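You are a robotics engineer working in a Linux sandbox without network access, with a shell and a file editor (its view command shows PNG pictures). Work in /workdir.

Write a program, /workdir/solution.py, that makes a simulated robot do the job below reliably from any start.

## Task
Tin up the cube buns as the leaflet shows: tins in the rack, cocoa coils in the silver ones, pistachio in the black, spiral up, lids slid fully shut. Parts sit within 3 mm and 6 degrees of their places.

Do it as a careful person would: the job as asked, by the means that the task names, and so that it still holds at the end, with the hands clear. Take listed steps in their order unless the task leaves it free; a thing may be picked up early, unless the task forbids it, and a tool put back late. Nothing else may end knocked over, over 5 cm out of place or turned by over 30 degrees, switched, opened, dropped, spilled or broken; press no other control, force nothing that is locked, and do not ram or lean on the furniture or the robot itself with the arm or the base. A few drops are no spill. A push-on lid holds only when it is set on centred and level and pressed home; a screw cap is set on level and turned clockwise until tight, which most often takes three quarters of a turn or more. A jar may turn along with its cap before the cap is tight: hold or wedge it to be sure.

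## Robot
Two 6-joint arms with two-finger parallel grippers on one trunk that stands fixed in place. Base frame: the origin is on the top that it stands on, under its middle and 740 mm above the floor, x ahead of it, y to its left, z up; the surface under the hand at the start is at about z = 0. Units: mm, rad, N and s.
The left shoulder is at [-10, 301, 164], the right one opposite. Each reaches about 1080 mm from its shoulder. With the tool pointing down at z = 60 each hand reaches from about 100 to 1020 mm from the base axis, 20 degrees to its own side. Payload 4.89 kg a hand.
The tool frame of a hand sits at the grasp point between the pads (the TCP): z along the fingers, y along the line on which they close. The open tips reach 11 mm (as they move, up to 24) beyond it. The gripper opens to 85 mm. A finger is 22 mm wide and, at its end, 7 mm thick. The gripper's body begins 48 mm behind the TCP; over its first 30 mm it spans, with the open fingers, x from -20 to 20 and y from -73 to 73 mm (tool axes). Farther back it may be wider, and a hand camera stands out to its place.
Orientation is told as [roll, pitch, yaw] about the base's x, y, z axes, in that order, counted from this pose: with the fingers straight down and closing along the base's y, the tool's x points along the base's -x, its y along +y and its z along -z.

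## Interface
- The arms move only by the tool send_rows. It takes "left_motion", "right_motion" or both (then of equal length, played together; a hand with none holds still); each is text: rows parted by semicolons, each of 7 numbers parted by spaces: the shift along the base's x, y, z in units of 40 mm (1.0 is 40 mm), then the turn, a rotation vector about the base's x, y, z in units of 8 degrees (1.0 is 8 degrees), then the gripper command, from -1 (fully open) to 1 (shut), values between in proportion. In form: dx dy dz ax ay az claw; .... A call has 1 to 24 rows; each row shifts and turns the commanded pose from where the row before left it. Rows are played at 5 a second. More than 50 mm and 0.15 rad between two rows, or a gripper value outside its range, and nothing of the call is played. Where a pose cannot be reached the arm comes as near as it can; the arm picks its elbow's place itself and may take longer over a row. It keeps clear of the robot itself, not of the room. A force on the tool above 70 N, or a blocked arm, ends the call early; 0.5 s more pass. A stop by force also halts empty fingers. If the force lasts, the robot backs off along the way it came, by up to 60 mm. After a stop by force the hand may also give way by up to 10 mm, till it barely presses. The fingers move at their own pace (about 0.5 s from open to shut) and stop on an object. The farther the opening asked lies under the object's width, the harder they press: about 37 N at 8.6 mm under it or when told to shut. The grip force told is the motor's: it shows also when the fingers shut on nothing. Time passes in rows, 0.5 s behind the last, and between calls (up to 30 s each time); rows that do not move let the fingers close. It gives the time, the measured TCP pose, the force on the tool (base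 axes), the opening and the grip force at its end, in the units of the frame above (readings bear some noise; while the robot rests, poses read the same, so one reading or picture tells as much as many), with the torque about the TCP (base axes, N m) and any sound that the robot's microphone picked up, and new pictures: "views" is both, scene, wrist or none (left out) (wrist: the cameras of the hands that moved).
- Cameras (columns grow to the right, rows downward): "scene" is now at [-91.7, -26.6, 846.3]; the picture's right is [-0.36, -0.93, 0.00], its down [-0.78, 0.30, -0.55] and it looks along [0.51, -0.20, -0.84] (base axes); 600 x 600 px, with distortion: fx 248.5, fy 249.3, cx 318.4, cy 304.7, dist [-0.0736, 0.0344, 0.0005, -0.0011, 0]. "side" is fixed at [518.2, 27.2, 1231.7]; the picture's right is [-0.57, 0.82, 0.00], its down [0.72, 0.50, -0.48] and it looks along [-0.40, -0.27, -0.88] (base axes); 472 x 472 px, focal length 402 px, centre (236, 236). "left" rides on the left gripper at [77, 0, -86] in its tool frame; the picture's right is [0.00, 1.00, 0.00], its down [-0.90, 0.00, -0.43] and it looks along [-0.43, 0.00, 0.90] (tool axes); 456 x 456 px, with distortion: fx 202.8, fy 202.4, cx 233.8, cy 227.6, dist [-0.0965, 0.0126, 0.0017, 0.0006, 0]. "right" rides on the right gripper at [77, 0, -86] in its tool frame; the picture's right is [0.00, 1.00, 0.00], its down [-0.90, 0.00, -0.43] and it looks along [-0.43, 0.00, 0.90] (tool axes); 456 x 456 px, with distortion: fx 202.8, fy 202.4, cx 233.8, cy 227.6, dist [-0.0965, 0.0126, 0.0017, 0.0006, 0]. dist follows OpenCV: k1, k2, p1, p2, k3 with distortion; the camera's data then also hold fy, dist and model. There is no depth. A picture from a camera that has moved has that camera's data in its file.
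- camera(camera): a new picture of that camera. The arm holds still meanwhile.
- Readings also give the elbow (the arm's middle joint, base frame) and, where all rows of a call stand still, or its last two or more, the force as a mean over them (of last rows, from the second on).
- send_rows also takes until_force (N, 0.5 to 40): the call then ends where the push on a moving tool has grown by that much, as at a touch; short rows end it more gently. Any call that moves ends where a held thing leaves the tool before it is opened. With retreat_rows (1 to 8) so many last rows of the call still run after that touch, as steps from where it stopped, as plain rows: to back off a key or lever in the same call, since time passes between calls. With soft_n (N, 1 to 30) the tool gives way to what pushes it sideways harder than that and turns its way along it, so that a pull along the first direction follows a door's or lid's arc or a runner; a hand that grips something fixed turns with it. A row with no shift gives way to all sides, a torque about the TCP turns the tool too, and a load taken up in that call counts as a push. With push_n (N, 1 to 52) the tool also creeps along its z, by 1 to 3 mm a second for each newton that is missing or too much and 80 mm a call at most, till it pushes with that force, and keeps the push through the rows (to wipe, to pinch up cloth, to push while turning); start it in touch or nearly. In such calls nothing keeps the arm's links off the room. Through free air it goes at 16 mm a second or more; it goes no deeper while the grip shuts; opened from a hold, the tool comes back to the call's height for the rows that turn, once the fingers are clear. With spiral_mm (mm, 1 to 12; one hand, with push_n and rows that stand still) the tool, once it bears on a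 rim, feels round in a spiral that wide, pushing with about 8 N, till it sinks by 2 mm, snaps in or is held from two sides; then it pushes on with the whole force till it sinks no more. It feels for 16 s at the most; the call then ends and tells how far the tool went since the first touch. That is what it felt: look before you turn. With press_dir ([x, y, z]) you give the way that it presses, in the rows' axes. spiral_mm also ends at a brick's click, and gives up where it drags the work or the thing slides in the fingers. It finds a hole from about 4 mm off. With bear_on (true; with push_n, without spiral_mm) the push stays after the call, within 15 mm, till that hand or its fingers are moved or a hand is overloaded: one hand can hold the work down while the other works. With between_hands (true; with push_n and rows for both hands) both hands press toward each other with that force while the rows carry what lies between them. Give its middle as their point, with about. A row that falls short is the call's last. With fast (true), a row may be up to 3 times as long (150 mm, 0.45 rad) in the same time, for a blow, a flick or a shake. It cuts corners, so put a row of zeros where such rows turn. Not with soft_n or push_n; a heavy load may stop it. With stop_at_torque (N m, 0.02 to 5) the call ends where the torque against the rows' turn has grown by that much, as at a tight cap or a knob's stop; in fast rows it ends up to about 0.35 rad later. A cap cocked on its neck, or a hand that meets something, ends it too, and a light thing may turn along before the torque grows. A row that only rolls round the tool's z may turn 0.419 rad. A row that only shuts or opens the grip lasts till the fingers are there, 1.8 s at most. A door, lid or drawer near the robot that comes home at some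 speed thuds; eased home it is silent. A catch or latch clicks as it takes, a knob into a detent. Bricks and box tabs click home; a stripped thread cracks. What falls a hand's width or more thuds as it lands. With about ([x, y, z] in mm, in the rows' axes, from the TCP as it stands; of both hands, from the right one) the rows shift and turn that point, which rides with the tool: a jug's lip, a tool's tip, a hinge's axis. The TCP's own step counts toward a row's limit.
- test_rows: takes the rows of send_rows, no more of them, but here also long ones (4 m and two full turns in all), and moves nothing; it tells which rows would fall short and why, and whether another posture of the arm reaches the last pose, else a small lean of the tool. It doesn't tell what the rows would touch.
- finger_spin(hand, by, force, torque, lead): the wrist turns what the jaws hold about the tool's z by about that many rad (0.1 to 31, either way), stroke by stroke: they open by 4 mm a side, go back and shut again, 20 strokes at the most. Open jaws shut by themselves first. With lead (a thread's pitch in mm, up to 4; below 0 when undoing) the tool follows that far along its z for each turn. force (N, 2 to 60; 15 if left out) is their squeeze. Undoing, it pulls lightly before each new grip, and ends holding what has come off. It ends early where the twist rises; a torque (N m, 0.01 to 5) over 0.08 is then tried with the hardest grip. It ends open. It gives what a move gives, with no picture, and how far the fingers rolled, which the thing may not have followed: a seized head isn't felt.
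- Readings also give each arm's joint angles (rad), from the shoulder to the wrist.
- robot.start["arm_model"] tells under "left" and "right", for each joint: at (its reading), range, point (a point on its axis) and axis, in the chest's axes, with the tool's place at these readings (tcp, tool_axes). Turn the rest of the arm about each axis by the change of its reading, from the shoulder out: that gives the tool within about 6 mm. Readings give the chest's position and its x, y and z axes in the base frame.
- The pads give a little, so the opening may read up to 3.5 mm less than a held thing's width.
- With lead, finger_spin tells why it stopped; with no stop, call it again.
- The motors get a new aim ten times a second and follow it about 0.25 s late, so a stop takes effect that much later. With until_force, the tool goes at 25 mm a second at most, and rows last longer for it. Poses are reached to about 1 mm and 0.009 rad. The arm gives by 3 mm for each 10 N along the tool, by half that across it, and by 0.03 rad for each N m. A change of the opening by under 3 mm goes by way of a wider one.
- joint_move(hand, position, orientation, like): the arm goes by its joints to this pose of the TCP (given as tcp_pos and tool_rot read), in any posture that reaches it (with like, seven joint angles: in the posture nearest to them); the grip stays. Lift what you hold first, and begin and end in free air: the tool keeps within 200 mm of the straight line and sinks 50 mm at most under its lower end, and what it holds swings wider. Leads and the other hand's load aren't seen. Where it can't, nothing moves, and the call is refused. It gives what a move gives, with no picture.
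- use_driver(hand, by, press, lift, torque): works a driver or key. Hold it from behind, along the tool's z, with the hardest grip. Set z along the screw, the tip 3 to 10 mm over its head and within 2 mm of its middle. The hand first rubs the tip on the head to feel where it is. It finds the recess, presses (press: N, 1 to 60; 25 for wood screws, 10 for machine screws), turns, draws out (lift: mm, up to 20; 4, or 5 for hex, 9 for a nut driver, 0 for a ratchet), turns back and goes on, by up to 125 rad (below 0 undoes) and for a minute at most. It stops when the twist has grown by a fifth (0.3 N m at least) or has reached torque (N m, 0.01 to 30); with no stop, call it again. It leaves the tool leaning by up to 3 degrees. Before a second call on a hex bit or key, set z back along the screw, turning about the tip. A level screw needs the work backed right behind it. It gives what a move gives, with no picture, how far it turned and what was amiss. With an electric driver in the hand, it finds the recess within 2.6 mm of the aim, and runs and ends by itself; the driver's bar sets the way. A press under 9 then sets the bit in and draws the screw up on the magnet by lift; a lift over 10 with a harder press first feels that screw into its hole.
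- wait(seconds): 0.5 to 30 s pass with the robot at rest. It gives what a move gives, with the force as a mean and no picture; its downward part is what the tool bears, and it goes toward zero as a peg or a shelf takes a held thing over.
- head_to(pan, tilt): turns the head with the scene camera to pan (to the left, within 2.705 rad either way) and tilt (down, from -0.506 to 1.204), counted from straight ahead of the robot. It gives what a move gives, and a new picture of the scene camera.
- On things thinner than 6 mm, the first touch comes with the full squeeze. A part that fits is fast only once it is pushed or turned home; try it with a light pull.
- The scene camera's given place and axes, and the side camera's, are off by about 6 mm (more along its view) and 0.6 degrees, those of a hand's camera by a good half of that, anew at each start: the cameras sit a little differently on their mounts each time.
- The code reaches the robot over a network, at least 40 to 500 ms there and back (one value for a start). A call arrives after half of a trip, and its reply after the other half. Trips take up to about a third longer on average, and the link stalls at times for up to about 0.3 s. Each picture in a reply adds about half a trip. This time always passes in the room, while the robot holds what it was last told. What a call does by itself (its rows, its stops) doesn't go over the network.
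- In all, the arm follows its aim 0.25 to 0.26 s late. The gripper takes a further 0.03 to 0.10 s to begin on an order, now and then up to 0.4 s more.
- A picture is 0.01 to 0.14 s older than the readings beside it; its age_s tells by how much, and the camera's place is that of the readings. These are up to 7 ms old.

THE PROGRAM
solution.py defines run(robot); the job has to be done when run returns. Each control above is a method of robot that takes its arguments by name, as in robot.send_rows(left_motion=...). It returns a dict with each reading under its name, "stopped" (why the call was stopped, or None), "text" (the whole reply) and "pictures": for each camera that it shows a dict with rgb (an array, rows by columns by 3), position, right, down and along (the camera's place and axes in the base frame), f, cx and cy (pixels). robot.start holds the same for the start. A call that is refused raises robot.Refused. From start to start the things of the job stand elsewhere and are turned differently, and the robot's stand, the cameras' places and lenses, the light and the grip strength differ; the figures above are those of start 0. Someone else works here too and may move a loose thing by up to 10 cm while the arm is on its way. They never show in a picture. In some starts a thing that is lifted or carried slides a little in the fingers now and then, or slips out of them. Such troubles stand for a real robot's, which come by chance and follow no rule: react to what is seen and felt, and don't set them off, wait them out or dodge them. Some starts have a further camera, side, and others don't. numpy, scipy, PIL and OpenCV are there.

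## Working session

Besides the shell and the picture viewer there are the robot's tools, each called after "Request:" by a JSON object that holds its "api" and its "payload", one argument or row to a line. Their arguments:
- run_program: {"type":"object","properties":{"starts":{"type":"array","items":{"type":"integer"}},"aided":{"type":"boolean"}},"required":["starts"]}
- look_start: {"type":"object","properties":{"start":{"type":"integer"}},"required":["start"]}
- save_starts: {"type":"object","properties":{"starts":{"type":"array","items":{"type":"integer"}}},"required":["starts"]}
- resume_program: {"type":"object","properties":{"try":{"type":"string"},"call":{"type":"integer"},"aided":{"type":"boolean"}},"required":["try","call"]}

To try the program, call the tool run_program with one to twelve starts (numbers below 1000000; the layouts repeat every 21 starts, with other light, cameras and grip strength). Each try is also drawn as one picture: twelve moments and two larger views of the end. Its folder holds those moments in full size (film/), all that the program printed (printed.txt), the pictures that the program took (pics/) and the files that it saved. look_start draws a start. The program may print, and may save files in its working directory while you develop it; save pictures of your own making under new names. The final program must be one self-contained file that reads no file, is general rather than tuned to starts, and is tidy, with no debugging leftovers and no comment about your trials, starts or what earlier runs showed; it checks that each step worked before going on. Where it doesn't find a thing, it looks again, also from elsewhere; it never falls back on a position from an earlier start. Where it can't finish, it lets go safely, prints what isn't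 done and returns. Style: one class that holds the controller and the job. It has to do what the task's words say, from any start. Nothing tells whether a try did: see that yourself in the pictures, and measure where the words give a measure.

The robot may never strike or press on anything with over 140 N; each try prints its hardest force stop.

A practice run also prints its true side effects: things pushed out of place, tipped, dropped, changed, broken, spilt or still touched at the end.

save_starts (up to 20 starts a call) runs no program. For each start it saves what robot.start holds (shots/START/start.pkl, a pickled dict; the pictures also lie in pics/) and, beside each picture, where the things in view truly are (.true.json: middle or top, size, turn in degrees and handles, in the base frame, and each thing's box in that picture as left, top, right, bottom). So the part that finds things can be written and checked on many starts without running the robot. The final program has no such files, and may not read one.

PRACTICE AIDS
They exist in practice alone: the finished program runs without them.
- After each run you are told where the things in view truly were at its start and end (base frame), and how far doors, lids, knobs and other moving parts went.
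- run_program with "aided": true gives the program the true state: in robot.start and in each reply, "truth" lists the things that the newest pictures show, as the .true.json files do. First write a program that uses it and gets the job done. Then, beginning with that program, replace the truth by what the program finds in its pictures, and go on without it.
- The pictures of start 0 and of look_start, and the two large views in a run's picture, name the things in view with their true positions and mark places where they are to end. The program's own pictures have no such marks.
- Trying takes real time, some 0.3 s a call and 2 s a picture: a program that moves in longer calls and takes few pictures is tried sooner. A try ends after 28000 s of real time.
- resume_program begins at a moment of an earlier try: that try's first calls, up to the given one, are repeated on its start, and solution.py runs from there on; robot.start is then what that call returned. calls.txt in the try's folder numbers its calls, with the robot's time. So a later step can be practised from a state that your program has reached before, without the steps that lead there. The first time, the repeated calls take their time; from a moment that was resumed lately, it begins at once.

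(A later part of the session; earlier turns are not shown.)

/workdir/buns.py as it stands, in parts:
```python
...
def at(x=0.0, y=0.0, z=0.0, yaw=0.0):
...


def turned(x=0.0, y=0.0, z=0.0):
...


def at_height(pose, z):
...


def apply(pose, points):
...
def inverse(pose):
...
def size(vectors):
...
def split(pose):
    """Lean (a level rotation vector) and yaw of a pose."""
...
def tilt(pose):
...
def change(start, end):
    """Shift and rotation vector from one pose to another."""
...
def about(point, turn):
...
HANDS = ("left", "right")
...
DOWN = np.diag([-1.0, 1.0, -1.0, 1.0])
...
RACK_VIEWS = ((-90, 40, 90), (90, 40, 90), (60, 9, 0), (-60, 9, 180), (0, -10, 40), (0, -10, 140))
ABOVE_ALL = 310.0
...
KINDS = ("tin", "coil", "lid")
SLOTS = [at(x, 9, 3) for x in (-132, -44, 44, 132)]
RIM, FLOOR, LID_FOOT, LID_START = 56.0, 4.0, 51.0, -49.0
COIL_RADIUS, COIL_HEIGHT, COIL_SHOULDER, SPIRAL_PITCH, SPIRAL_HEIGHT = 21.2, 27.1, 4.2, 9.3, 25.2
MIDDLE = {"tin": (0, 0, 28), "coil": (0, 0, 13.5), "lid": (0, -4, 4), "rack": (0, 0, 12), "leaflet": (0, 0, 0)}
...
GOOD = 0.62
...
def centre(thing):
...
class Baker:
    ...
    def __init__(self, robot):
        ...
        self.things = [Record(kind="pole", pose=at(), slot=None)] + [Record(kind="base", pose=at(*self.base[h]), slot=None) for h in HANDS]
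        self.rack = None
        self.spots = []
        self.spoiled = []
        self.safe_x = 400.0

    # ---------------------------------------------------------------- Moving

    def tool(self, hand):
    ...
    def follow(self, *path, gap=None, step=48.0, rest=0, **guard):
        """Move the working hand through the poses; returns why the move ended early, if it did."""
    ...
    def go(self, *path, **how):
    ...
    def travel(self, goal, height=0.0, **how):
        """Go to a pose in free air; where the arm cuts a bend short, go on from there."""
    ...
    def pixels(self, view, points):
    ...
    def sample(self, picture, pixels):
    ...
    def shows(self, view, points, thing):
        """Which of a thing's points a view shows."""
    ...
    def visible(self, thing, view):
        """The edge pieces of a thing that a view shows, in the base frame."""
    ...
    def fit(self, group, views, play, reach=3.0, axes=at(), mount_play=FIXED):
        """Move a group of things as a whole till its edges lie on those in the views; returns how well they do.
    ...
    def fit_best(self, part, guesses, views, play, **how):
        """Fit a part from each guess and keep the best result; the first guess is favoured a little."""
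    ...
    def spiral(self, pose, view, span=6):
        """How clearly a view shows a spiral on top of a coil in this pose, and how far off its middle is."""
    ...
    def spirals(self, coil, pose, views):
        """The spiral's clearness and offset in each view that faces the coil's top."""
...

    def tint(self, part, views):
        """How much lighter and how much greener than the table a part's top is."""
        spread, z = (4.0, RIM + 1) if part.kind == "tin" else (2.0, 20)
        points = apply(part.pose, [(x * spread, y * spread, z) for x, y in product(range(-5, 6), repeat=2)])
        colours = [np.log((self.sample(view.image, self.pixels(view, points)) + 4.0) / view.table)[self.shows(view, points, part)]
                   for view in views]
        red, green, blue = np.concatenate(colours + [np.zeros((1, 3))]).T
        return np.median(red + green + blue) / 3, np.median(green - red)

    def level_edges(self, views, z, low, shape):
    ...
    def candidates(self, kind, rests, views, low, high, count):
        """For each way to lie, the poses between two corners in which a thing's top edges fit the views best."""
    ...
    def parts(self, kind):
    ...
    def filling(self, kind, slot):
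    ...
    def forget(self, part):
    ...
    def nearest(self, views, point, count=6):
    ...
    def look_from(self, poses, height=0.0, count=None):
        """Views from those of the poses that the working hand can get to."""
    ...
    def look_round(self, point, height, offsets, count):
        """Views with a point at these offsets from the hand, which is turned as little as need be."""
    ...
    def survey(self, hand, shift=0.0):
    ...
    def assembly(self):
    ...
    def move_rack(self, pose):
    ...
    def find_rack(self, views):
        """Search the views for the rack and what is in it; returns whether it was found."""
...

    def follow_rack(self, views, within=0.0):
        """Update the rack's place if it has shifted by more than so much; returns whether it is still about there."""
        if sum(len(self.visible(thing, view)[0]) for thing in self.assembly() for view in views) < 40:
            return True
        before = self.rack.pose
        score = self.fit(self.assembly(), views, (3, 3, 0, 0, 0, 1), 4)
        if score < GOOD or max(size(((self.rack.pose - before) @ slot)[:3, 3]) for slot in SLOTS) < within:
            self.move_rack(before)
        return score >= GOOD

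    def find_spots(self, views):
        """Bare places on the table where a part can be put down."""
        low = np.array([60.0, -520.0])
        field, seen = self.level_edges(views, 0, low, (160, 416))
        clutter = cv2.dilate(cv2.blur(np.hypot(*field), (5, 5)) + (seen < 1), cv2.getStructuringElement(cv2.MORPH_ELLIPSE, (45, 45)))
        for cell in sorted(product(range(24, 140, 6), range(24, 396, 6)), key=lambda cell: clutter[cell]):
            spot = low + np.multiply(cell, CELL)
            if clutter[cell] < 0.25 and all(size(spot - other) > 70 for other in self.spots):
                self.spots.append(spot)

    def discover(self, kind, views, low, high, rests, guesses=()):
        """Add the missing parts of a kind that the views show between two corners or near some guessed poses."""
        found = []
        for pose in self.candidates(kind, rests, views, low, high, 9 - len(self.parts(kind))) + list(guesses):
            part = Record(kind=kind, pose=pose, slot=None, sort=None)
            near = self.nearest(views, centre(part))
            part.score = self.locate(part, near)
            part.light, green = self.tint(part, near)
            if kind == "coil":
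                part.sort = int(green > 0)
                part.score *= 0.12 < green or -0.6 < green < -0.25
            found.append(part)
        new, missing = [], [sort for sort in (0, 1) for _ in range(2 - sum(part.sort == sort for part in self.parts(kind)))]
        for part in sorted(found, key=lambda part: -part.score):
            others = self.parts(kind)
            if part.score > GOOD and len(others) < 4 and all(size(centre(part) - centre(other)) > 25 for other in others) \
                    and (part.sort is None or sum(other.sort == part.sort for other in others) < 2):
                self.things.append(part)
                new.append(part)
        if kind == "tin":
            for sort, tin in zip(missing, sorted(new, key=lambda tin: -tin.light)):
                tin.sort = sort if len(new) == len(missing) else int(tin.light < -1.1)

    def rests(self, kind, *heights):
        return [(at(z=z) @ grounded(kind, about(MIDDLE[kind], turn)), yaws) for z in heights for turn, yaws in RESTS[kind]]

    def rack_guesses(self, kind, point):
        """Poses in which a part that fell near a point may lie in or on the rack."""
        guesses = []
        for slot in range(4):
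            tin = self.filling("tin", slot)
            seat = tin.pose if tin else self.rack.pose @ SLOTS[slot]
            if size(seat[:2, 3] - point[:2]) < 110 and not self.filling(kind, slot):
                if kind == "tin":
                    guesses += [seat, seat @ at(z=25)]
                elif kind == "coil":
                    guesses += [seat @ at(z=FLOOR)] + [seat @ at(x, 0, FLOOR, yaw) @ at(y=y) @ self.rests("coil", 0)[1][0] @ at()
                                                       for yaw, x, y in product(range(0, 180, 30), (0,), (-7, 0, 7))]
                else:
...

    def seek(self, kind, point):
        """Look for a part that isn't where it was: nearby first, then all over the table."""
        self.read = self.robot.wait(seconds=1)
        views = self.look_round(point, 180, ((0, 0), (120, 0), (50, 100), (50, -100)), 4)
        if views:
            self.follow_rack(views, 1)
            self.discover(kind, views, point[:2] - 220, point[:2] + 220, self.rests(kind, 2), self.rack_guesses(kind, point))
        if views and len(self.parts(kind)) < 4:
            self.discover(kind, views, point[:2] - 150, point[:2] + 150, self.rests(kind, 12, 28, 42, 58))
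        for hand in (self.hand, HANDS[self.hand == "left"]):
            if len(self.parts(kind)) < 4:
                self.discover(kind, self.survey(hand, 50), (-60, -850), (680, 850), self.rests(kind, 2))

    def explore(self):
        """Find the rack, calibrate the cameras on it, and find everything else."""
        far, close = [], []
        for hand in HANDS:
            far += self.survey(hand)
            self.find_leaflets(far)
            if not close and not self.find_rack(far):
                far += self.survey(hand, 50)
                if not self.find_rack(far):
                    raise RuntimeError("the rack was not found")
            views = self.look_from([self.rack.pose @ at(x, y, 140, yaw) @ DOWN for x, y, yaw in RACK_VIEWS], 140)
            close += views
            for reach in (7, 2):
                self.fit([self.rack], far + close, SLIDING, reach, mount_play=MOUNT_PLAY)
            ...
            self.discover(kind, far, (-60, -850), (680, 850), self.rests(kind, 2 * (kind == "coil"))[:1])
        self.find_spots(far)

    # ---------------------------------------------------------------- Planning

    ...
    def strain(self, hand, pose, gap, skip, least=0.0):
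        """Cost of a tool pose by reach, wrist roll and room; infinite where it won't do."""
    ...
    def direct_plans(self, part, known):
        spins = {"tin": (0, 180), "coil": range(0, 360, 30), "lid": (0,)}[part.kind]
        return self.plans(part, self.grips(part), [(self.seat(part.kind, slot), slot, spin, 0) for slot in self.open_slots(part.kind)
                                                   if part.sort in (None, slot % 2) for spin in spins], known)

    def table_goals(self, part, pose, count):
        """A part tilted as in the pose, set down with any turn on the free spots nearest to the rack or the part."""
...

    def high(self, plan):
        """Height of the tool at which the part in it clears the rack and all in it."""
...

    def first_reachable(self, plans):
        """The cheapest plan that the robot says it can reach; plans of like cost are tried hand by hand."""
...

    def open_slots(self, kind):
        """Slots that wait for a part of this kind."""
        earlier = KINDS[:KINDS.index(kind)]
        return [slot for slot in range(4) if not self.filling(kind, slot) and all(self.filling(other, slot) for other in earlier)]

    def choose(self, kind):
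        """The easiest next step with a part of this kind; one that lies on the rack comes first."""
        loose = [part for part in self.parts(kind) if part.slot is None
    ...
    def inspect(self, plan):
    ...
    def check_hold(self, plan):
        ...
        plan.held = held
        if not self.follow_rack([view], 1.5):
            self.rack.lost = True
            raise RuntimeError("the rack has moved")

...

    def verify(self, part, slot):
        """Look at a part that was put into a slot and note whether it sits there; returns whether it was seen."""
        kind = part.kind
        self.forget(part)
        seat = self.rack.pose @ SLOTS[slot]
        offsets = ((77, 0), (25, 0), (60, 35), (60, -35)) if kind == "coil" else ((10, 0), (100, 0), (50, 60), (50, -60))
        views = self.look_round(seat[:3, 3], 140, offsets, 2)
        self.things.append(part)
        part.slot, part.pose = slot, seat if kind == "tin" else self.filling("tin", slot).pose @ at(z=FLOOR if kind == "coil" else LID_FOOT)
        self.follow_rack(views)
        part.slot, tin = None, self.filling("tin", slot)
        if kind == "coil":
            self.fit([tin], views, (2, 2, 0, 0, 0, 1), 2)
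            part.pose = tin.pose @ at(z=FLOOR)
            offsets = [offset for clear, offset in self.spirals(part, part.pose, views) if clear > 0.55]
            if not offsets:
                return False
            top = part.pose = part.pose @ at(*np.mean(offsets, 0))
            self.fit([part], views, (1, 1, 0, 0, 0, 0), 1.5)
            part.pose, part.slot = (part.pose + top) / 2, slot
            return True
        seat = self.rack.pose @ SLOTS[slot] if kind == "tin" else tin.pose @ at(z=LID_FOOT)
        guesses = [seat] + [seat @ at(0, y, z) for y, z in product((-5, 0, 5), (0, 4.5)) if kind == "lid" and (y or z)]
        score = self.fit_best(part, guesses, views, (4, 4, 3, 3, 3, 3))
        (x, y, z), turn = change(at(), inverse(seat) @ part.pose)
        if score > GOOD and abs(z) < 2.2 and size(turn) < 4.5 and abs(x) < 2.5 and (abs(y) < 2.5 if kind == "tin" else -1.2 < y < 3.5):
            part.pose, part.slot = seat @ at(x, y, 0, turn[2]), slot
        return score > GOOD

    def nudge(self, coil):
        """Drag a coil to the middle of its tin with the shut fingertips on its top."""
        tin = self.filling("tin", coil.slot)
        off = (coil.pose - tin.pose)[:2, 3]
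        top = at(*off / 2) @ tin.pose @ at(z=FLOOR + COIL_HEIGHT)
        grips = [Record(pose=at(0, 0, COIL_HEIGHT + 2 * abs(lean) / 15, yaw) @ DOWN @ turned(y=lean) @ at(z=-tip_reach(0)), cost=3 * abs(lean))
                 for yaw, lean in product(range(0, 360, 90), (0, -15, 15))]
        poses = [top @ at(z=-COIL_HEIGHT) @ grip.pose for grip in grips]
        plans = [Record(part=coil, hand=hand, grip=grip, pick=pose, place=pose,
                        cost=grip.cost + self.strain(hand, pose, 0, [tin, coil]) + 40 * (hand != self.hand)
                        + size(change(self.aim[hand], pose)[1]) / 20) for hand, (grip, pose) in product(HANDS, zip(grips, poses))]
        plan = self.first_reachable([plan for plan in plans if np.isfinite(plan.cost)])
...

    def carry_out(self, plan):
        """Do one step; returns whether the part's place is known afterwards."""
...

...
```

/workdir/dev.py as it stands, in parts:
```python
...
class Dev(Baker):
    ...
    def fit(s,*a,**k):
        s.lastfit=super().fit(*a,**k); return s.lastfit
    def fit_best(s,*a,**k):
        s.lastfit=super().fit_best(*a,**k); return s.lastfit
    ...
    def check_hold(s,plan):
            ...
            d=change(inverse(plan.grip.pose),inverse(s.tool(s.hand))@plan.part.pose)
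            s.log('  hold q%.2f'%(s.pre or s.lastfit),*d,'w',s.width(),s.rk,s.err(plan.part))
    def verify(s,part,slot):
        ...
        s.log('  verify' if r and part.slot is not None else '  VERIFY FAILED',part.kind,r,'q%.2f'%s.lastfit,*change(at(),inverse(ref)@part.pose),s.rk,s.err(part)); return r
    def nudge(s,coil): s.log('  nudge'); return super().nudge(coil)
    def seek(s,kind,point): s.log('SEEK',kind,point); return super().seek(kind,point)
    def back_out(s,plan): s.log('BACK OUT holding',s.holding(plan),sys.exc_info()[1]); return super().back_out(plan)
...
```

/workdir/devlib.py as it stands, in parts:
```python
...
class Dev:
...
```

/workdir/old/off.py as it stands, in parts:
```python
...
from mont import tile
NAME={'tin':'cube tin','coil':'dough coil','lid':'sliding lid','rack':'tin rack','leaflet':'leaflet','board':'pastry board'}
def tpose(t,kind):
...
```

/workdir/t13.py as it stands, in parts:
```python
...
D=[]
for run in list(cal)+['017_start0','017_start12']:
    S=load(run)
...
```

View /workdir/v.png

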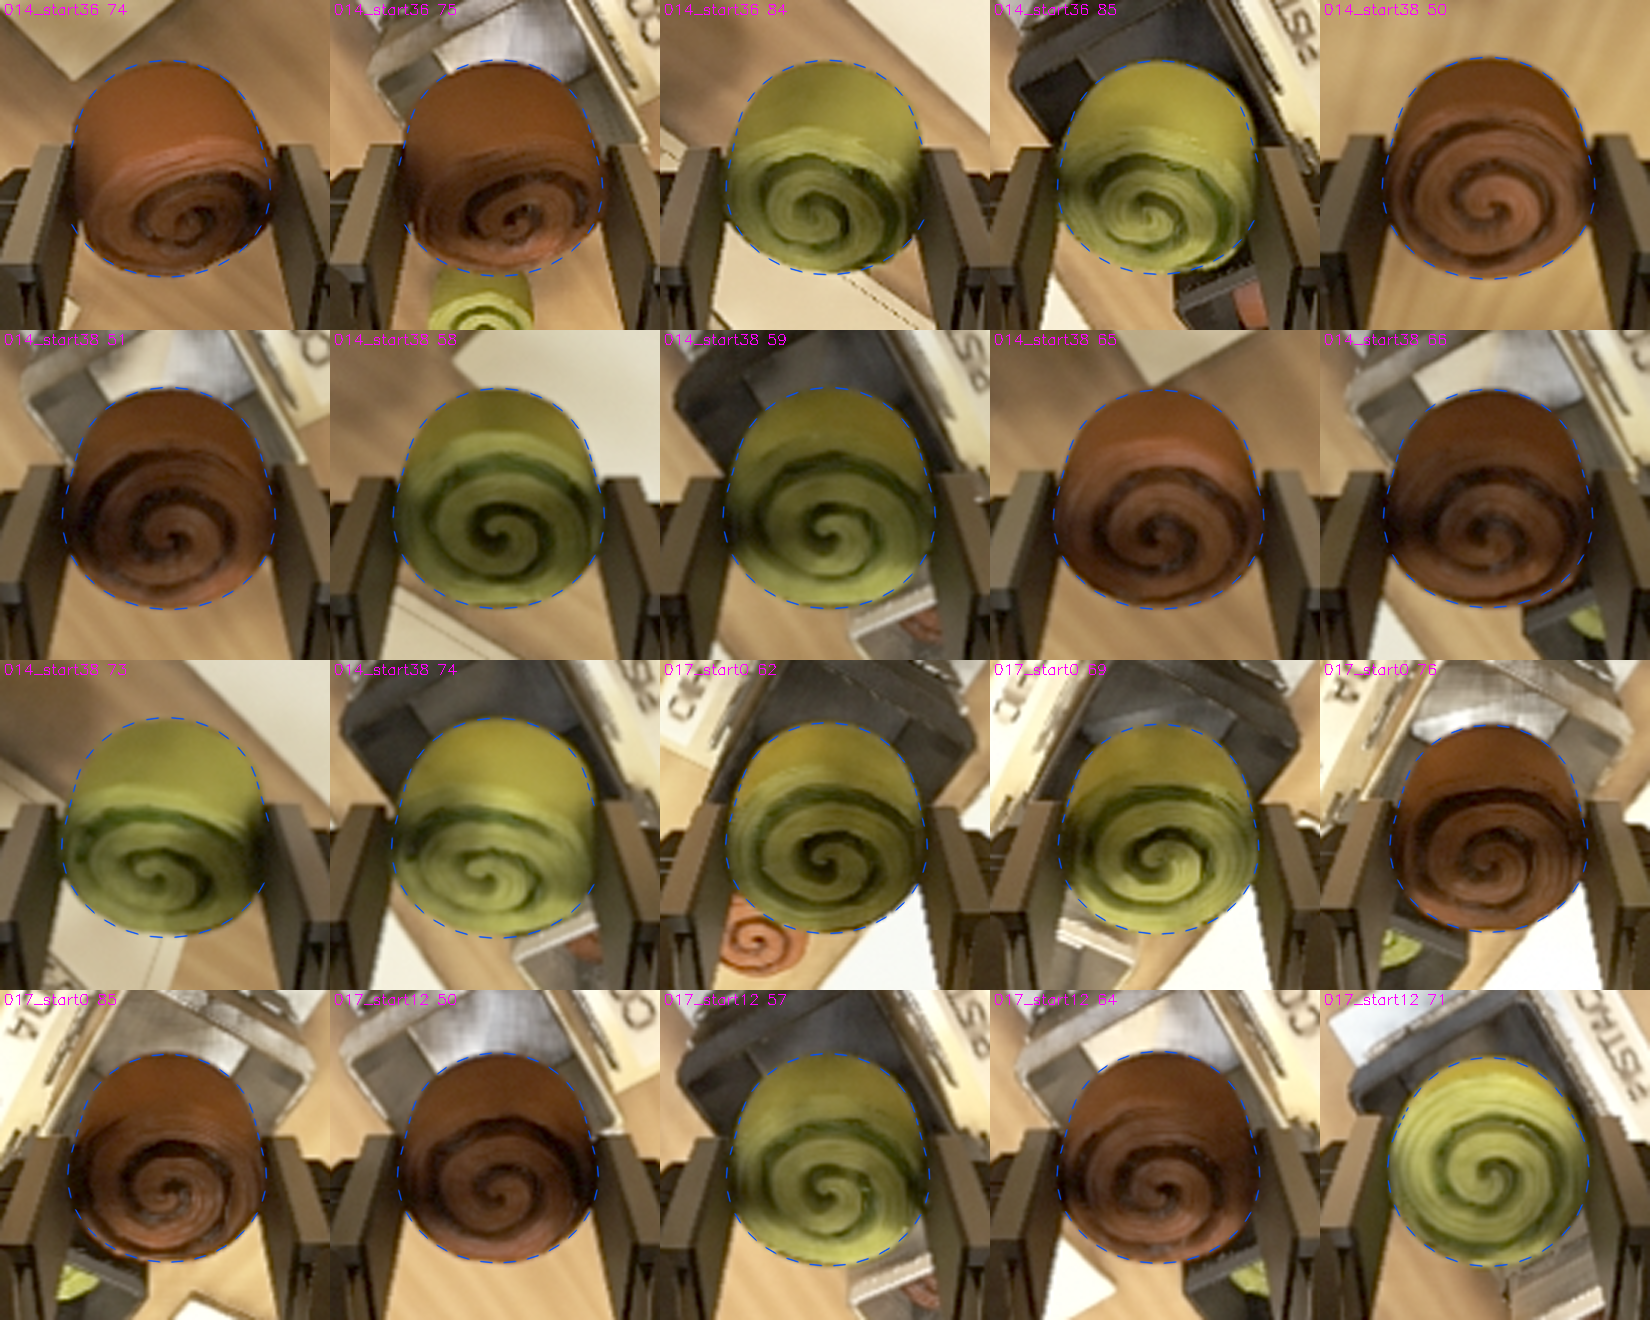

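```bash
cd /workdir && sed -i 's/= 21.2, 27.1, 4.2, 9.3, 25.2/= 21.2, 27.1, 4.2, 9.3, 26.4/' buns.py && python t14.py | tail -1 && cat > t15.py <<'E'
from off import *
for run in ['014_start26','014_start36','014_start38','014_start33']:
    S=load(run)
    for i,s in enumerate(S):
        if s['tag'] in('held coil','down coil','after coil','nudged coil'):
            tr=s.get('truth') or s['read'].get('truth') or []
            pos=np.array(s['pic']['position'])
            c=sorted([t for t in tr if 'coil' in t['name']],key=lambda t:size((t['centre']-pos)[:2])-t['centre'][2]*2)
            print(run,i,s['tag'],[(t['centre'][2],t['tilt']) for t in c])
S=load('017_start0'); e=baker(S[35]); V=[mkview(e,s) for s in S[35:39]]
class B(Baker):
    def locate(s,part,views,g=None):
        b=part.pose; r=super().locate(part,views,g); print(P(b),'->',P(part.pose),centre(part),'%.2f'%r); return r
e.__class__=B
pt=np.array([138,163,123.]); e.discover('tin',V,pt[:2]-220,pt[:2]+220,e.rests('tin',2))
tile([draw(e,v,e.things[-1:],4,50) for v in V],4)
E
python t15.py
```

```text
[ 0.65  0.15 -0.19  1.02  0.16  0.36  0.08] [0.61 0.4  0.96 0.64 0.54 0.46 0.4 ]
014_start26 65 held coil [(86.0, 19), (14.0, 0), (22.0, 0), (14.0, 0)]
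014_start26 66 down coil [(58.0, 19), (14.0, 0), (22.0, 0), (14.0, 0)]
014_start26 67 after coil [(21.0, 0), (14.0, 0), (22.0, 0), (14.0, 0)]
014_start26 68 nudged coil [(21.0, 0), (22.0, 0), (14.0, 0), (14.0, 0)]
014_start26 73 held coil [(86.0, 0), (14.0, 0), (21.0, 0), (14.0, 0)]
014_start26 74 down coil [(58.0, 0), (14.0, 0), (21.0, 0), (14.0, 0)]
014_start26 75 after coil [(21.0, 0), (14.0, 0), (21.0, 0), (14.0, 0)]
014_start26 84 held coil [(84.0, 0), (14.0, 0), (21.0, 0), (21.0, 0)]
014_start26 85 down coil [(57.0, 0), (14.0, 0), (21.0, 0), (21.0, 0)]
014_start26 86 after coil [(21.0, 0), (14.0, 0), (21.0, 0), (21.0, 0)]
014_start36 63 held coil [(28.0, 89), (18.0, 14), (19.0, 19), (14.0, 0)]
014_start36 64 down coil [(28.0, 90), (18.0, 14), (19.0, 19), (14.0, 0)]
014_start36 65 after coil [(28.0, 90), (18.0, 14), (19.0, 19), (14.0, 0)]
014_start36 66 nudged coil [(28.0, 90), (18.0, 14), (19.0, 19), (14.0, 0)]
014_start36 67 nudged coil [(28.0, 90), (18.0, 14), (19.0, 19), (14.0, 0)]
014_start36 68 nudged coil [(28.0, 90), (18.0, 14), (19.0, 19), (14.0, 0)]
014_start36 75 held coil [(87.0, 18), (28.0, 90), (14.0, 0), (18.0, 14)]
014_start36 76 down coil [(59.0, 18), (28.0, 90), (14.0, 0), (18.0, 14)]
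014_start36 77 after coil [(21.0, 0), (28.0, 90), (14.0, 0), (18.0, 14)]
014_start36 78 nudged coil [(21.0, 0), (28.0, 90), (14.0, 0), (18.0, 14)]
014_start36 85 held coil [(83.0, 15), (28.0, 90), (21.0, 0), (14.0, 0)]
014_start36 86 down coil [(57.0, 15), (28.0, 90), (21.0, 0), (14.0, 0)]
014_start36 87 after coil [(21.0, 0), (28.0, 90), (21.0, 0), (14.0, 0)]
014_start36 88 nudged coil [(21.0, 0), (28.0, 90), (21.0, 0), (14.0, 0)]
014_start38 51 held coil [(88.0, 0), (18.0, 14), (22.0, 0), (22.0, 0)]
014_start38 52 down coil [(57.0, 0), (22.0, 0), (18.0, 14), (22.0, 0)]
014_start38 53 after coil [(21.0, 0), (22.0, 0), (18.0, 14), (22.0, 0)]
014_start38 54 nudged coil [(21.0, 0), (18.0, 14), (22.0, 0), (22.0, 0)]
014_start38 59 held coil [(84.0, 0), (21.0, 0), (18.0, 14), (22.0, 0)]
014_start38 60 down coil [(59.0, 0), (21.0, 0), (18.0, 14), (22.0, 0)]
014_start38 61 after coil [(21.0, 0), (21.0, 0), (18.0, 14), (22.0, 0)]
014_start38 66 held coil [(85.0, 1), (21.0, 0), (21.0, 0), (18.0, 14)]
014_start38 67 down coil [(57.0, 1), (21.0, 0), (21.0, 0), (18.0, 14)]
014_start38 68 after coil [(21.0, 0), (21.0, 0), (21.0, 0), (18.0, 14)]
014_start38 69 nudged coil [(21.0, 0), (21.0, 0), (21.0, 0), (18.0, 14)]
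014_start38 74 held coil [(84.0, 14), (21.0, 0), (21.0, 0), (21.0, 0)]
014_start38 75 down coil [(57.0, 15), (21.0, 0), (21.0, 0), (21.0, 0)]
014_start38 76 after coil [(21.0, 0), (21.0, 0), (21.0, 0), (21.0, 0)]
014_start38 77 nudged coil [(21.0, 0), (21.0, 0), (21.0, 0), (21.0, 0)]
014_start33 51 held coil [(85.0, 0), (22.0, 0), (22.0, 0), (14.0, 0)]
014_start33 52 down coil [(58.0, 0), (22.0, 0), (22.0, 0), (14.0, 0)]
014_start33 53 after coil [(21.0, 0), (22.0, 0), (22.0, 0), (14.0, 0)]
014_start33 54 nudged coil [(21.0, 0), (22.0, 0), (22.0, 0), (14.0, 0)]
014_start33 59 held coil [(87.0, 0), (21.0, 0), (22.0, 0), (14.0, 0)]
014_start33 60 down coil [(58.0, 1), (21.0, 0), (22.0, 0), (14.0, 0)]
014_start33 61 after coil [(21.0, 0), (21.0, 0), (22.0, 0), (14.0, 0)]
014_start33 62 nudged coil [(21.0, 0), (21.0, 0), (22.0, 0), (14.0, 0)]
014_start33 67 held coil [(81.0, 5), (21.0, 0), (14.0, 0), (21.0, 0)]
014_start33 68 down coil [(58.0, 5), (21.0, 0), (14.0, 0), (21.0, 0)]
014_start33 69 after coil [(21.0, 0), (21.0, 0), (14.0, 0), (21.0, 0)]
014_start33 70 nudged coil [(21.0, 0), (21.0, 0), (14.0, 0), (21.0, 0)]
014_start33 75 held coil [(85.0, 1), (21.0, 0), (21.0, 0), (21.0, 0)]
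014_start33 76 down coil [(58.0, 1), (21.0, 0), (21.0, 0), (21.0, 0)]
014_start33 77 after coil [(21.0, 0), (21.0, 0), (21.0, 0), (21.0, 0)]
(145.5,155.5,2.0 y105 t0) -> (144.0,155.9,0.0 y103 t0) [144.04 155.88  28.  ] 0.91
(160.5,103.0,2.0 y15 t0) -> (160.8,105.9,-0.0 y13 t3) [162.05 105.94  27.93] 0.29
(278.0,333.0,2.0 y98 t0) -> (278.1,337.4,3.8 y98 t5) [278.49 335.09  31.7 ] 0.28
(135.5,210.5,2.0 y7 t0) -> (128.2,206.0,-4.0 y14 t10) [131.02 209.88  23.62] 0.28
(198.0,165.5,2.0 y105 t0) -> (196.6,164.3,0.0 y104 t0) [196.56 164.33  28.  ] 0.23
(93.0,140.5,2.0 y105 t0) -> (93.2,138.9,0.0 y102 t0) [ 93.17 138.9   28.  ] 0.19
(145.5,153.0,58.0 y15 t180) -> (144.9,152.0,58.8 y-43 t177) [145.29 153.57  30.87] 0.90
(280.5,343.0,58.0 y0 t180) -> (278.8,338.3,61.2 y51 t179) [278.45 338.89  33.19] 0.33
(158.0,100.5,58.0 y105 t180) -> (158.7,103.5,55.7 y-152 t175) [157.8  101.47  27.75] 0.35
(130.5,210.5,58.0 y105 t180) -> (130.8,212.0,47.4 y65 t175) [128.33 212.24  19.46] 0.39
(198.0,168.0,58.0 y15 t180) -> (197.9,169.9,59.3 y45 t178) [198.41 168.93  31.34] 0.43
(173.0,15.5,58.0 y0 t180) -> (170.0,18.4,63.1 y-155 t177) [171.4   18.75  35.17] 0.18
(172.5,162.7,30.0 y-75 t90) -> (171.3,162.8,28.6 y-74 t89) [144.24 155.73  29.04] 0.91
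(308.5,343.0,30.0 y-90 t90) -> (308.6,347.6,34.8 y-98 t95) [280.77 346.41  32.29] 0.54
(62.7,141.8,30.0 y98 t90) -> (65.0,135.5,26.2 y106 t86) [ 92.18 141.68  28.31] 0.50
(142.5,18.0,30.0 y90 t90) -> (140.7,23.1,40.2 y89 t90) [168.67  23.47  40.44] 0.26
(225.0,177.7,30.0 y-75 t90) -> (222.7,179.0,26.4 y-75 t86) [195.61 172.26  28.31] 0.56
(111.0,-17.0,30.0 y-90 t90) -> (114.9,-16.1,28.8 y-87 t99) [ 87.3  -16.79  24.3 ] 0.29
(172.5,160.2,33.9 y-165 t86) -> (170.3,161.7,30.6 y-165 t86) [143.18 155.06  32.58] 0.87
(305.9,345.5,33.9 y180 t86) -> (304.7,339.0,33.9 y-178 t89) [276.83 341.58  34.57] 0.41
(123.3,232.5,33.9 y-75 t86) -> (120.4,234.4,27.0 y-80 t90) [127.8  207.39  27.25] 0.40
(180.1,95.5,33.9 y0 t86) -> (182.7,90.2,30.2 y2 t84) [210.52  90.98  32.98] 0.50
(195.1,345.5,33.9 y0 t86) -> (197.1,340.3,24.6 y2 t84) [224.91 341.71  27.39] 0.54
(66.0,133.3,33.9 y15 t86) -> (66.5,130.0,27.5 y11 t86) [ 93.47 137.27  29.39] 0.50
```

View /workdir/v.png

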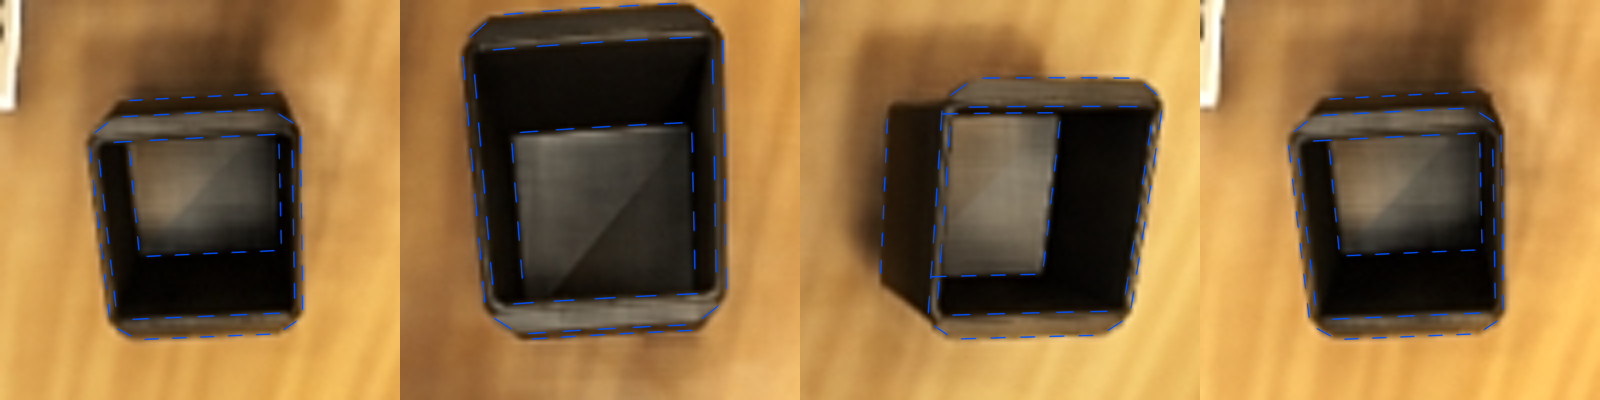

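```bash
cd /workdir && cat > t16.py <<'E'
from off import *
cal=pickle.load(open('cal.pkl','rb'))
R={}
for run in list(cal)+['017_start0','017_start12']:
    S=load(run)
    for i,s in enumerate(S):
        if not any(k in s['tag'] for k in('after','nudged','verify','over')): continue
        tr=s.get('truth') or s['read'].get('truth') or []
        e=baker(); e.mount=dict(cal[run]) if run in cal else s['mount']; e.things=[]; v=mkview(e,s)
        eye=e.eye(v)
        for t in tr:
            if 'cube tin' in t['name'] and abs(t['centre'][2]-31)<1.5 and size((eye-t['centre'])[:2])<60:
                if any('lid' in u['name'] and size(np.subtract(u['centre'],t['centre'])[:2])<40 for u in tr): continue
                c=[u for u in tr if 'coil' in u['name'] and size(np.subtract(u['centre'],t['centre'])[:2])<15]
                if c and c[0]['centre'][2]>40: continue
                tin=Record(kind='tin',pose=at(*t['centre'][:2],3,t['yaw']),slot=0); e.things=[tin]
                pts=apply(tin.pose,[(2*x,2*y,30) for x,y in product(range(-5,6),repeat=2)])
                col=np.log((e.sample(v.image,e.pixels(v,pts))+4.)/v.table); r,g,b=col.T
                k=(c[0]['name'][:4]+('_askew' if c[0]['tilt']>5 else '')) if c else 'empty'
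                p=Record(kind='coil',pose=tin.pose@at(z=FLOOR),slot=None)
                cl,o=e.spiral(p.pose,v); p.pose=p.pose@at(*o); q=e.fit([p],[v],(1,1,0,0,0,0),1.5)
                R.setdefault(k,[]).append([np.median(r+g+b)/3,np.median(g-r),np.median(b-g),np.median(b-r),cl,q,size((eye-t['centre'])[:2])])
for k,r in R.items():
    r=np.array(r); print(k,len(r)); print(np.percentile(r,[0,5,50,95,100],axis=0) if len(r)>12 else r)
E
python t16.py
```

```text
empty 81
[[-2.41 -0.01  0.33  0.41  0.27  0.02  5.13]
 [-1.95  0.16  0.44  0.59  0.27  0.06  9.97]
 [-0.84  0.23  0.52  0.76  0.32  0.14 27.84]
 [ 0.57  0.3   0.65  0.91  0.38  0.26 49.44]
 [ 0.76  0.34  0.71  0.97  0.42  0.32 53.21]]
coco 44
[[-2.6  -0.42 -0.04 -0.47  0.75  0.6   1.83]
 [-2.4  -0.39 -0.01 -0.39  0.78  0.71  3.7 ]
 [-1.38 -0.3   0.08 -0.21  0.86  0.87 22.28]
 [-0.96 -0.24  0.16 -0.08  0.9   1.03 51.53]
 [-0.88 -0.22  0.26 -0.02  0.9   1.06 58.84]]
pist 55
[[-2.01  0.12 -0.48 -0.33  0.77  0.64  2.83]
 [-1.69  0.17 -0.46 -0.29  0.83  0.79  5.72]
 [-0.82  0.23 -0.36 -0.12  0.87  0.98 24.76]
 [-0.19  0.27 -0.27 -0.01  0.89  1.09 50.33]
 [-0.08  0.28 -0.25  0.01  0.89  1.14 59.24]]
coco_askew 4
[[-1.6  -0.35 -0.13 -0.5   0.4   0.32 18.16]
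 [-0.94 -0.37 -0.16 -0.55  0.35  0.17 29.22]
 [-1.29 -0.44 -0.11 -0.57  0.53  0.43  8.7 ]
 [-1.13 -0.45 -0.08 -0.53  0.48  0.27  8.82]]
```

```bash
cd /workdir && cp buns.py old/buns_v1.py && cat > ed.py <<'E'
import re
class Ed:
    def __init__(s,f='/workdir/buns.py'): s.f=f; s.t=open(f).read()
    def sub(s,a,b):
        assert s.t.count(a)==1,(s.t.count(a),a); s.t=s.t.replace(a,b)
    def meth(s,name,new):
        m=re.search(r'^    def '+name+r'\(.*?(?=^    def |^    # ---|^\ndef )',s.t,re.S|re.M); assert m,name
        s.t=s.t[:m.start()]+(new.strip('\n')+'\n'+('\n' if not s.t[m.end():].startswith('\ndef') else '\n') if new.strip() else '')+s.t[m.end():]
    def save(s): open(s.f,'w').write(s.t)
E
python - <<'E'
from ed import Ed
e=Ed()
e.sub('''        self.rack = None
        self.spots = []
''','''        self.rack = None
        self.rack_score = 0.5
        self.rack_lost = False
        self.askew = set()
        self.searches = dict.fromkeys(KINDS, 0)
        self.spots = []
''')
e.meth('tint','''
    def tint(self, part, views):
        """The colour of a part's top against that of the table, as logarithms of red, green and blue."""
        spread, z = (4.0, RIM + 1) if part.kind == "tin" else (2.0, 20)
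        points = apply(part.pose, [(x * spread, y * spread, z) for x, y in product(range(-5, 6), repeat=2)])
        colours = [np.log((self.sample(view.image, self.pixels(view, points)) + 4.0) / view.table)[self.shows(view, points, part)]
                   for view in views]
        return np.median(np.concatenate(colours + [np.zeros((1, 3))]), axis=0)
''')
e.meth('follow_rack','''
    def follow_rack(self, views, within=0.0):
        """Update the rack's place if it has shifted by more than so much; returns whether it is still about there."""
        if sum(len(self.visible(thing, view)[0]) for thing in self.assembly() for view in views) < 40:
            return True
        before = self.rack.pose
        score = self.fit(self.assembly(), views, (3, 3, 0, 0, 0, 1), 4)
        if score < self.rack_score or max(size(((self.rack.pose - before) @ slot)[:3, 3]) for slot in SLOTS) < within:
            self.move_rack(before)
        self.rack_lost = score < self.rack_score
        return not self.rack_lost

    def look_at_rack(self, count=None):
        return self.look_from([self.rack.pose @ at(x, y, 140, yaw) @ DOWN for x, y, yaw in RACK_VIEWS], 140, count)

    def regain_rack(self):
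        """Find the rack anew; if it had not moved after all, ask less of its looks from now on."""
        before = self.rack.pose
        if not self.find_rack(self.survey(self.hand)):
            self.move_rack(before)
        self.follow_rack(self.look_at_rack(3))
        if size(change(before, self.rack.pose)[0]) < 3:
            self.rack_score *= 0.8
        self.rack_lost = False
''')
e.meth('discover','''
    def discover(self, kind, views, low, high, rests, guesses=()):
        """Add the missing parts of a kind that the views show between two corners or near some guessed poses."""
        found = []
        for pose in self.candidates(kind, rests, views, low, high, 9 - len(self.parts(kind))) + list(guesses):
            part = Record(kind=kind, pose=pose, slot=None, sort=None)
            near = self.nearest(views, centre(part))
            part.score = self.locate(part, near)
            part.evidence = (part.score - 0.5) * sum(len(self.visible(part, view)[0]) for view in near)
            red, green, blue = self.tint(part, near)
            part.light = (red + green + blue) / 3
            if kind == "coil":
                part.sort = int(green > red)
            if part.score > GOOD and (kind != "coil" or 0.12 < green - red and blue < green or -0.6 < green - red < -0.22):
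                found.append(part)
        found = [part for part in found if not any(other.evidence > part.evidence and self.overlap(part, other) for other in found)]
        new, missing = [], [sort for sort in (0, 1) for _ in range(2 - sum(part.sort == sort for part in self.parts(kind)))]
        for part in sorted(found, key=lambda part: -part.score):
            others = self.parts(kind)
            if len(others) < 4 and not any(self.overlap(part, other) for other in others) \\
                    and (part.sort is None or sum(other.sort == part.sort for other in others) < 2):
                self.things.append(part)
                new.append(part)
        if kind == "tin":
            for sort, tin in zip(missing, sorted(new, key=lambda tin: -tin.light)):
                tin.sort = sort if len(new) == len(missing) else int(tin.light < -1.1)

    def overlap(self, part, other):
        return size((centre(part) - centre(other)) * (1, 1, 0.5)) < 28
''')
e.meth('rack_guesses','''
    def rack_guesses(self, kind, point):
        """Poses in which a tin or a lid that fell near a point may lie in or on its slot."""
        guesses = []
        for slot in self.open_slots(kind):
            seat = self.seat(kind, slot)
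            if size(seat[:2, 3] - point[:2]) < 110 and kind == "tin":
                guesses += [seat, seat @ at(z=25)]
            elif size(seat[:2, 3] - point[:2]) < 110 and kind == "lid":
                guesses += [seat @ at(0, y, z) for y, z in product(range(0, 60, 6), (0, 5))]
        return guesses
''')
e.meth('seek','''
    def seek(self, kind, point):
        """Look for a part that isn't where it was: nearby first, then on and in the rack, then all over the table."""
        def missing():
            return len(self.parts(kind)) + len(self.askew) * (kind == "coil") < 4

        self.read = self.robot.wait(seconds=1)
        views = self.look_round(point, 180, ((0, 0), (120, 0), (50, 100), (50, -100)), 4)
        if not self.follow_rack(views, 1):
            self.regain_rack()
        self.discover(kind, views, point[:2] - 220, point[:2] + 220, self.rests(kind, 2), self.rack_guesses(kind, point))
        tins = sorted((tin for tin in self.parts("tin") if tin.slot is not None), key=lambda tin: size(centre(tin) - point))
        for tin in tins if kind == "coil" else ():
            if missing() and not self.filling("lid", tin.slot):
                self.bed(tin.slot)
        if missing():
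            self.discover(kind, views, point[:2] - 150, point[:2] + 150, self.rests(kind, 12, 28, 42, 58))
        for hand in (self.hand, HANDS[self.hand == "left"]):
            if missing():
                self.discover(kind, self.survey(hand, 50), (-60, -850), (680, 850), self.rests(kind, 2))
''')
e.sub('''            views = self.look_from([self.rack.pose @ at(x, y, 140, yaw) @ DOWN for x, y, yaw in RACK_VIEWS], 140)
            close += views
''','''            close += self.look_at_rack()
''')
e.sub('''        self.find_spots(far)
''','''        self.find_spots(far)
        self.spots += [centre(part)[:2] for kind in KINDS for part in self.parts(kind) if abs(part.pose[2, 3]) < 1]
''')
e.sub('''    def high(self, plan):''','''    def pouring_plans(self, slot):
        """Ways to take a tin from its pocket and tip it out low over a bare spot."""
        tin = self.filling("tin", slot)
        grips = [grip for grip in self.grips(tin) if grip.width == 56]
        goals = [(at(z=z) @ goal, None, 0, z) for sign, z in product((1, -1), (20, 40))
                 for goal in self.table_goals(tin, turned(y=sign * POURING), 12)]
        plans = self.plans(tin, grips, goals, {})
        for plan in plans:
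            plan.slot = slot
        return plans

    def high(self, plan):''')
e.sub('''COIL_RADIUS, COIL_HEIGHT,''','''POURING = 125.0
COIL_RADIUS, COIL_HEIGHT,''')
e.meth('open_slots','''
    def open_slots(self, kind):
        """Slots that wait for a part of this kind."""
        earlier = KINDS[:KINDS.index(kind)]
        return [slot for slot in range(4) if not self.filling(kind, slot) and all(self.filling(other, slot) for other in earlier)
                and slot not in self.askew]
''')
e.sub('''        if not self.follow_rack([view], 1.5):
            self.rack.lost = True
            raise''','''        if not self.follow_rack([view], 1.5):
            raise''')
e.meth('verify','''
    def verify(self, part, slot):
        """Look at a tin or a lid that was put into a slot and note whether it sits there; returns whether it was seen."""
        is_lid, pocket = part.kind == "lid", self.rack.pose @ SLOTS[slot]
        self.forget(part)
        views = self.look_round(pocket[:3, 3], 140, ((10, 0), (100, 0), (50, 60), (50, -60)), 2)
        self.things.append(part)
        part.slot, part.pose = slot, self.filling("tin", slot).pose @ at(z=LID_FOOT) if is_lid else pocket
        self.follow_rack(views)
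        part.slot, seat = None, part.pose
        guesses = [seat] + [seat @ at(0, y, z) for y, z in product((-5, 0, 5), (0, 4.5)) if is_lid and (y or z)]
        score = self.fit_best(part, guesses, views, (4, 4, 3, 3, 3, 3))
        (x, y, z), turn = change(at(), inverse(seat) @ part.pose)
        if score > GOOD and abs(z) < 2.2 and size(turn) < 4.5 and abs(x) < 2.5 and (-1.2 < y < 3.5 if is_lid else abs(y) < 2.5):
            part.pose, part.slot = seat @ at(x, y, 0, turn[2]), slot
            if not is_lid and self.content(part, views):
                self.bed(slot)
        return score > GOOD

    def content(self, tin, views):
        """The coil that the views show in a tin, if any; it has the tin's slot if it lies flat with its spiral up."""
        coil = Record(kind="coil", pose=tin.pose @ at(z=FLOOR), slot=None)
        red, green, blue = self.tint(coil, views)
        if blue - red > 0.2:
            return None
        coil.sort = int(green > red)
        offsets = [offset for clear, offset in self.spirals(coil, coil.pose, views) if clear > 0.65]
        if offsets and np.ptp(offsets, axis=0).max() < 3:
            top = coil.pose = coil.pose @ at(*np.mean(offsets, 0))
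            if self.fit([coil], views, (1, 1, 0, 0, 0, 0), 1.5) > 0.5:
                coil.slot = tin.slot
            coil.pose = (coil.pose + top) / 2
        return coil

    def bed(self, slot):
        """Press flat and centre what lies in a tin, or note that it has to come out; returns whether anything lies there."""
        tin, presses = self.filling("tin", slot), 0
        for attempt in range(8):
            views = self.look_round(tin.pose[:3, 3], 140, ((77, 0), (25, 0), (60, 35), (60, -35)), 2)
            if not views:
                raise RuntimeError("the tin can't be looked into")
            self.forget(self.filling("coil", slot))
            self.follow_rack(views)
            self.fit([tin], views, (2, 2, 0, 0, 0, 1), 2)
            coil = self.content(tin, views)
            if not coil:
                return False
            off = (coil.pose - tin.pose)[:2, 3]
            presses += coil.slot is None
            if coil.sort != slot % 2 or presses > 2:
                break
            if coil.slot is not None and size(off) < max(1.7, 1 + 0.2 * attempt):
                self.things.append(coil)
                return True
            self.nudge(coil, tin, off)
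        self.askew.add(slot)
        return True
''')
e.sub('''    def nudge(self, coil):
        """Drag a coil to the middle of its tin with the shut fingertips on its top."""
        tin = self.filling("tin", coil.slot)
        off = (coil.pose - tin.pose)[:2, 3]
''','''    def nudge(self, coil, tin, off):
        """Press a coil flat and drag it to the middle of its tin with the shut fingertips on its top."""
''')
e.sub("self.strain(hand, pose, 0, [tin, coil])","self.strain(hand, pose, 0, [tin])")
e.meth('carry_out','''
    def pour(self, plan):
        """Tip the held tin out over the table, draw it back from what comes out, and right it."""
        pivot, axis = apply(plan.goal, MIDDLE["tin"]), split(plan.goal)[0] / POURING
        arc = [at(z=back / 2) @ about(pivot, turned(*-back * axis)) @ plan.place for back in np.linspace(70, 0, 15)]
        away = at(*-30 * plan.goal[:3, 2]) @ plan.place
        self.travel(arc[0], self.high(plan))
        self.go(*arc, rest=4)
        self.go(away, plan.place, away, at(z=40) @ away, rest=2)
        self.go(at(z=60) @ arc[0])

    def carry_out(self, plan):
        """Do one step; returns whether the part's place is known afterwards."""
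        part, before = plan.part, plan.part.pose
        pouring = part.slot is not None
        if not self.inspect(plan):
            return False
        shift, turn = change(before, part.pose)
        if size(shift) > 8 or size(turn) > 15:
            return True
        self.askew.discard(part.slot)
        part.slot = None
        self.grasp(plan)
        if plan.slot is None:
            self.put_down(plan, plan.place)
            part.pose = plan.goal
            return False
        if pouring:
            self.pour(plan)
        getattr(self, "insert_" + part.kind)(plan)
        if part.kind != "coil":
            return self.verify(part, plan.slot)
        self.forget(part)
        return self.bed(plan.slot)
''')
e.meth('fill','''
    def attempt(self, plan):
        """Carry out a plan; after trouble, back out and look for the part again."""
        try:
            if self.carry_out(plan):
                return
            where = centre(plan.part)
        except RuntimeError as trouble:
            print(f"Trouble with a {plan.part.kind}: {trouble}")
            if "left the tool" not in str(trouble):
                self.spoiled += [(plan.hand, plan.pick), (plan.hand, plan.place)]
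            where = self.back_out(plan)
        self.askew.discard(plan.part.slot)
        self.forget(plan.part)
        if self.rack_lost:
            self.regain_rack()
        self.seek(plan.part.kind, where)

    def step(self):
        """Do the next thing that is due; returns whether there was any."""
        for slot in self.askew:
            plan = self.first_reachable(self.pouring_plans(slot))
            if plan:
                self.attempt(plan)
                self.seek("coil", apply(plan.goal, (0, 0, RIM)))
                return True
        for kind in KINDS:
            if self.open_slots(kind) and self.searches[kind] < 3:
                plan = self.choose(kind)
                if plan:
                    self.attempt(plan)
                else:
                    self.searches[kind] += 1
                    self.things = [thing for thing in self.things if thing.kind != kind or thing.slot is not None]
                    self.seek(kind, centre(self.rack))
                return True
        return False
''')
e.meth('work','''
    def rise(self):
        self.follow(at_height(self.aim[self.hand], max(180, self.aim[self.hand][2, 3])))

    def work(self):
        for self.hand in HANDS:
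            self.follow(at_height(self.aim[self.hand], ABOVE_ALL + 40))
        explored = False
        for _ in range(60):
            try:
                if not explored:
                    self.explore()
                    explored = True
                if not self.step():
                    break
            except (RuntimeError, self.robot.Refused) as trouble:
                print(f"Trouble: {trouble}")
                self.rise()
                if not explored:
                    break
        self.rise()
        undone = [f"{kind} {slot + 1}" for kind in KINDS for slot in range(4) if not self.filling(kind, slot)]
        print("Not in place: " + ", ".join(undone) if undone else "All four buns are tinned up.")
''')
e.save()
E
tail -30 buns.py; python -c "import buns"
```

```text
                    self.seek(kind, centre(self.rack))
                return True
        return False

    def rise(self):
        self.follow(at_height(self.aim[self.hand], max(180, self.aim[self.hand][2, 3])))

    def work(self):
        for self.hand in HANDS:
            self.follow(at_height(self.aim[self.hand], ABOVE_ALL + 40))
        explored = False
        for _ in range(60):
            try:
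                if not explored:
                    self.explore()
                    explored = True
                if not self.step():
                    break
            except (RuntimeError, self.robot.Refused) as trouble:
                print(f"Trouble: {trouble}")
                self.rise()
                if not explored:
                    break
        self.rise()
        undone = [f"{kind} {slot + 1}" for kind in KINDS for slot in range(4) if not self.filling(kind, slot)]
        print("Not in place: " + ", ".join(undone) if undone else "All four buns are tinned up.")


def run(robot):
    Baker(robot).work()
```

```bash
cd /workdir && python - <<'E'
from ed import Ed
e=Ed()
e.sub('''if missing() and not self.filling("lid", tin.slot):''','''if missing() and tin.slot not in self.askew and not self.filling("lid", tin.slot):''')
e.save()
e=Ed('/workdir/dev.py')
e.sub('''    def nudge(s,coil): s.log('  nudge'); return super().nudge(coil)
''','''    def nudge(s,*a): s.log('  nudge'); return super().nudge(*a)
    def content(s,tin,views):
        s.lastfit=-1; c=super().content(tin,views)
        if c: s.log('  content' if c.slot is not None else '  CONTENT ASKEW',c.sort,'q%.2f'%s.lastfit,(inverse(tin.pose)@c.pose)[:2,3],s.err(c),'tin',s.err(tin))
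        return c
    def bed(s,slot):
        r=super().bed(slot)
        if not s.filling('coil',slot): s.log('  BED',slot,r,s.askew)
        return r
    def pour(s,plan): s.log('POUR',P(plan.goal),plan.hand,'lean %.0f/%.0f'%(tilt(plan.pick@DOWN),tilt(plan.place@DOWN)),'cost',round(plan.cost)); return super().pour(plan)
    def regain_rack(s): s.log('REGAIN RACK'); super().regain_rack(); s.log('  rack',P(s.rack.pose),s.rack_score,s.err(s.rack))
    def step(s):
        try: return super().step()
        except Exception as e: s.log('STEP ERROR',repr(e)); raise
''')
e.sub("""s.lastfit=super().fit(*a,**k); return s.lastfit
    def fit_best""","""s.lastfit=super().fit(*a,**k); return s.lastfit
    def fit_best""")
e.sub('''s.rk,s.err(plan.part))''','''s.rk,s.err(plan.part),'tin '+s.err(s.filling('tin',plan.slot)) if plan.part.kind=='lid' else '')''')
e.save()
E
cat > res.py <<'E'
"""Judge runs from the last truth recorded in the log shots (aided runs)."""
import sys,glob,re,collections
for run in sorted(glob.glob(f'/workdir/runs/{sys.argv[1]}_*')):
    L=open(run+'/log.txt').read(); c=lambda k:len(re.findall(k,L))
    print(run.split('/')[-1],L.strip().split('\n')[-1],'| picks',c('PLAN'),'slip',c('BACK OUT.*left the tool'),'backout',c('BACK OUT'),'inspfail',c('INSPECT FAILED'),'verfail',c('VERIFY FAILED'),'nudge',c(r'\d  +nudge'),'askew',c('ASKEW'),'jam',c('genexpr'),'pour',c('POUR'),'noplan',c('NO PLAN'),'err',c('STEP ERROR|Traceback'),'|',open(run+'/printed.txt').read().strip().split('\n')[-1][:60])
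E
python -c "import dev"
```

```text
(no output)
```

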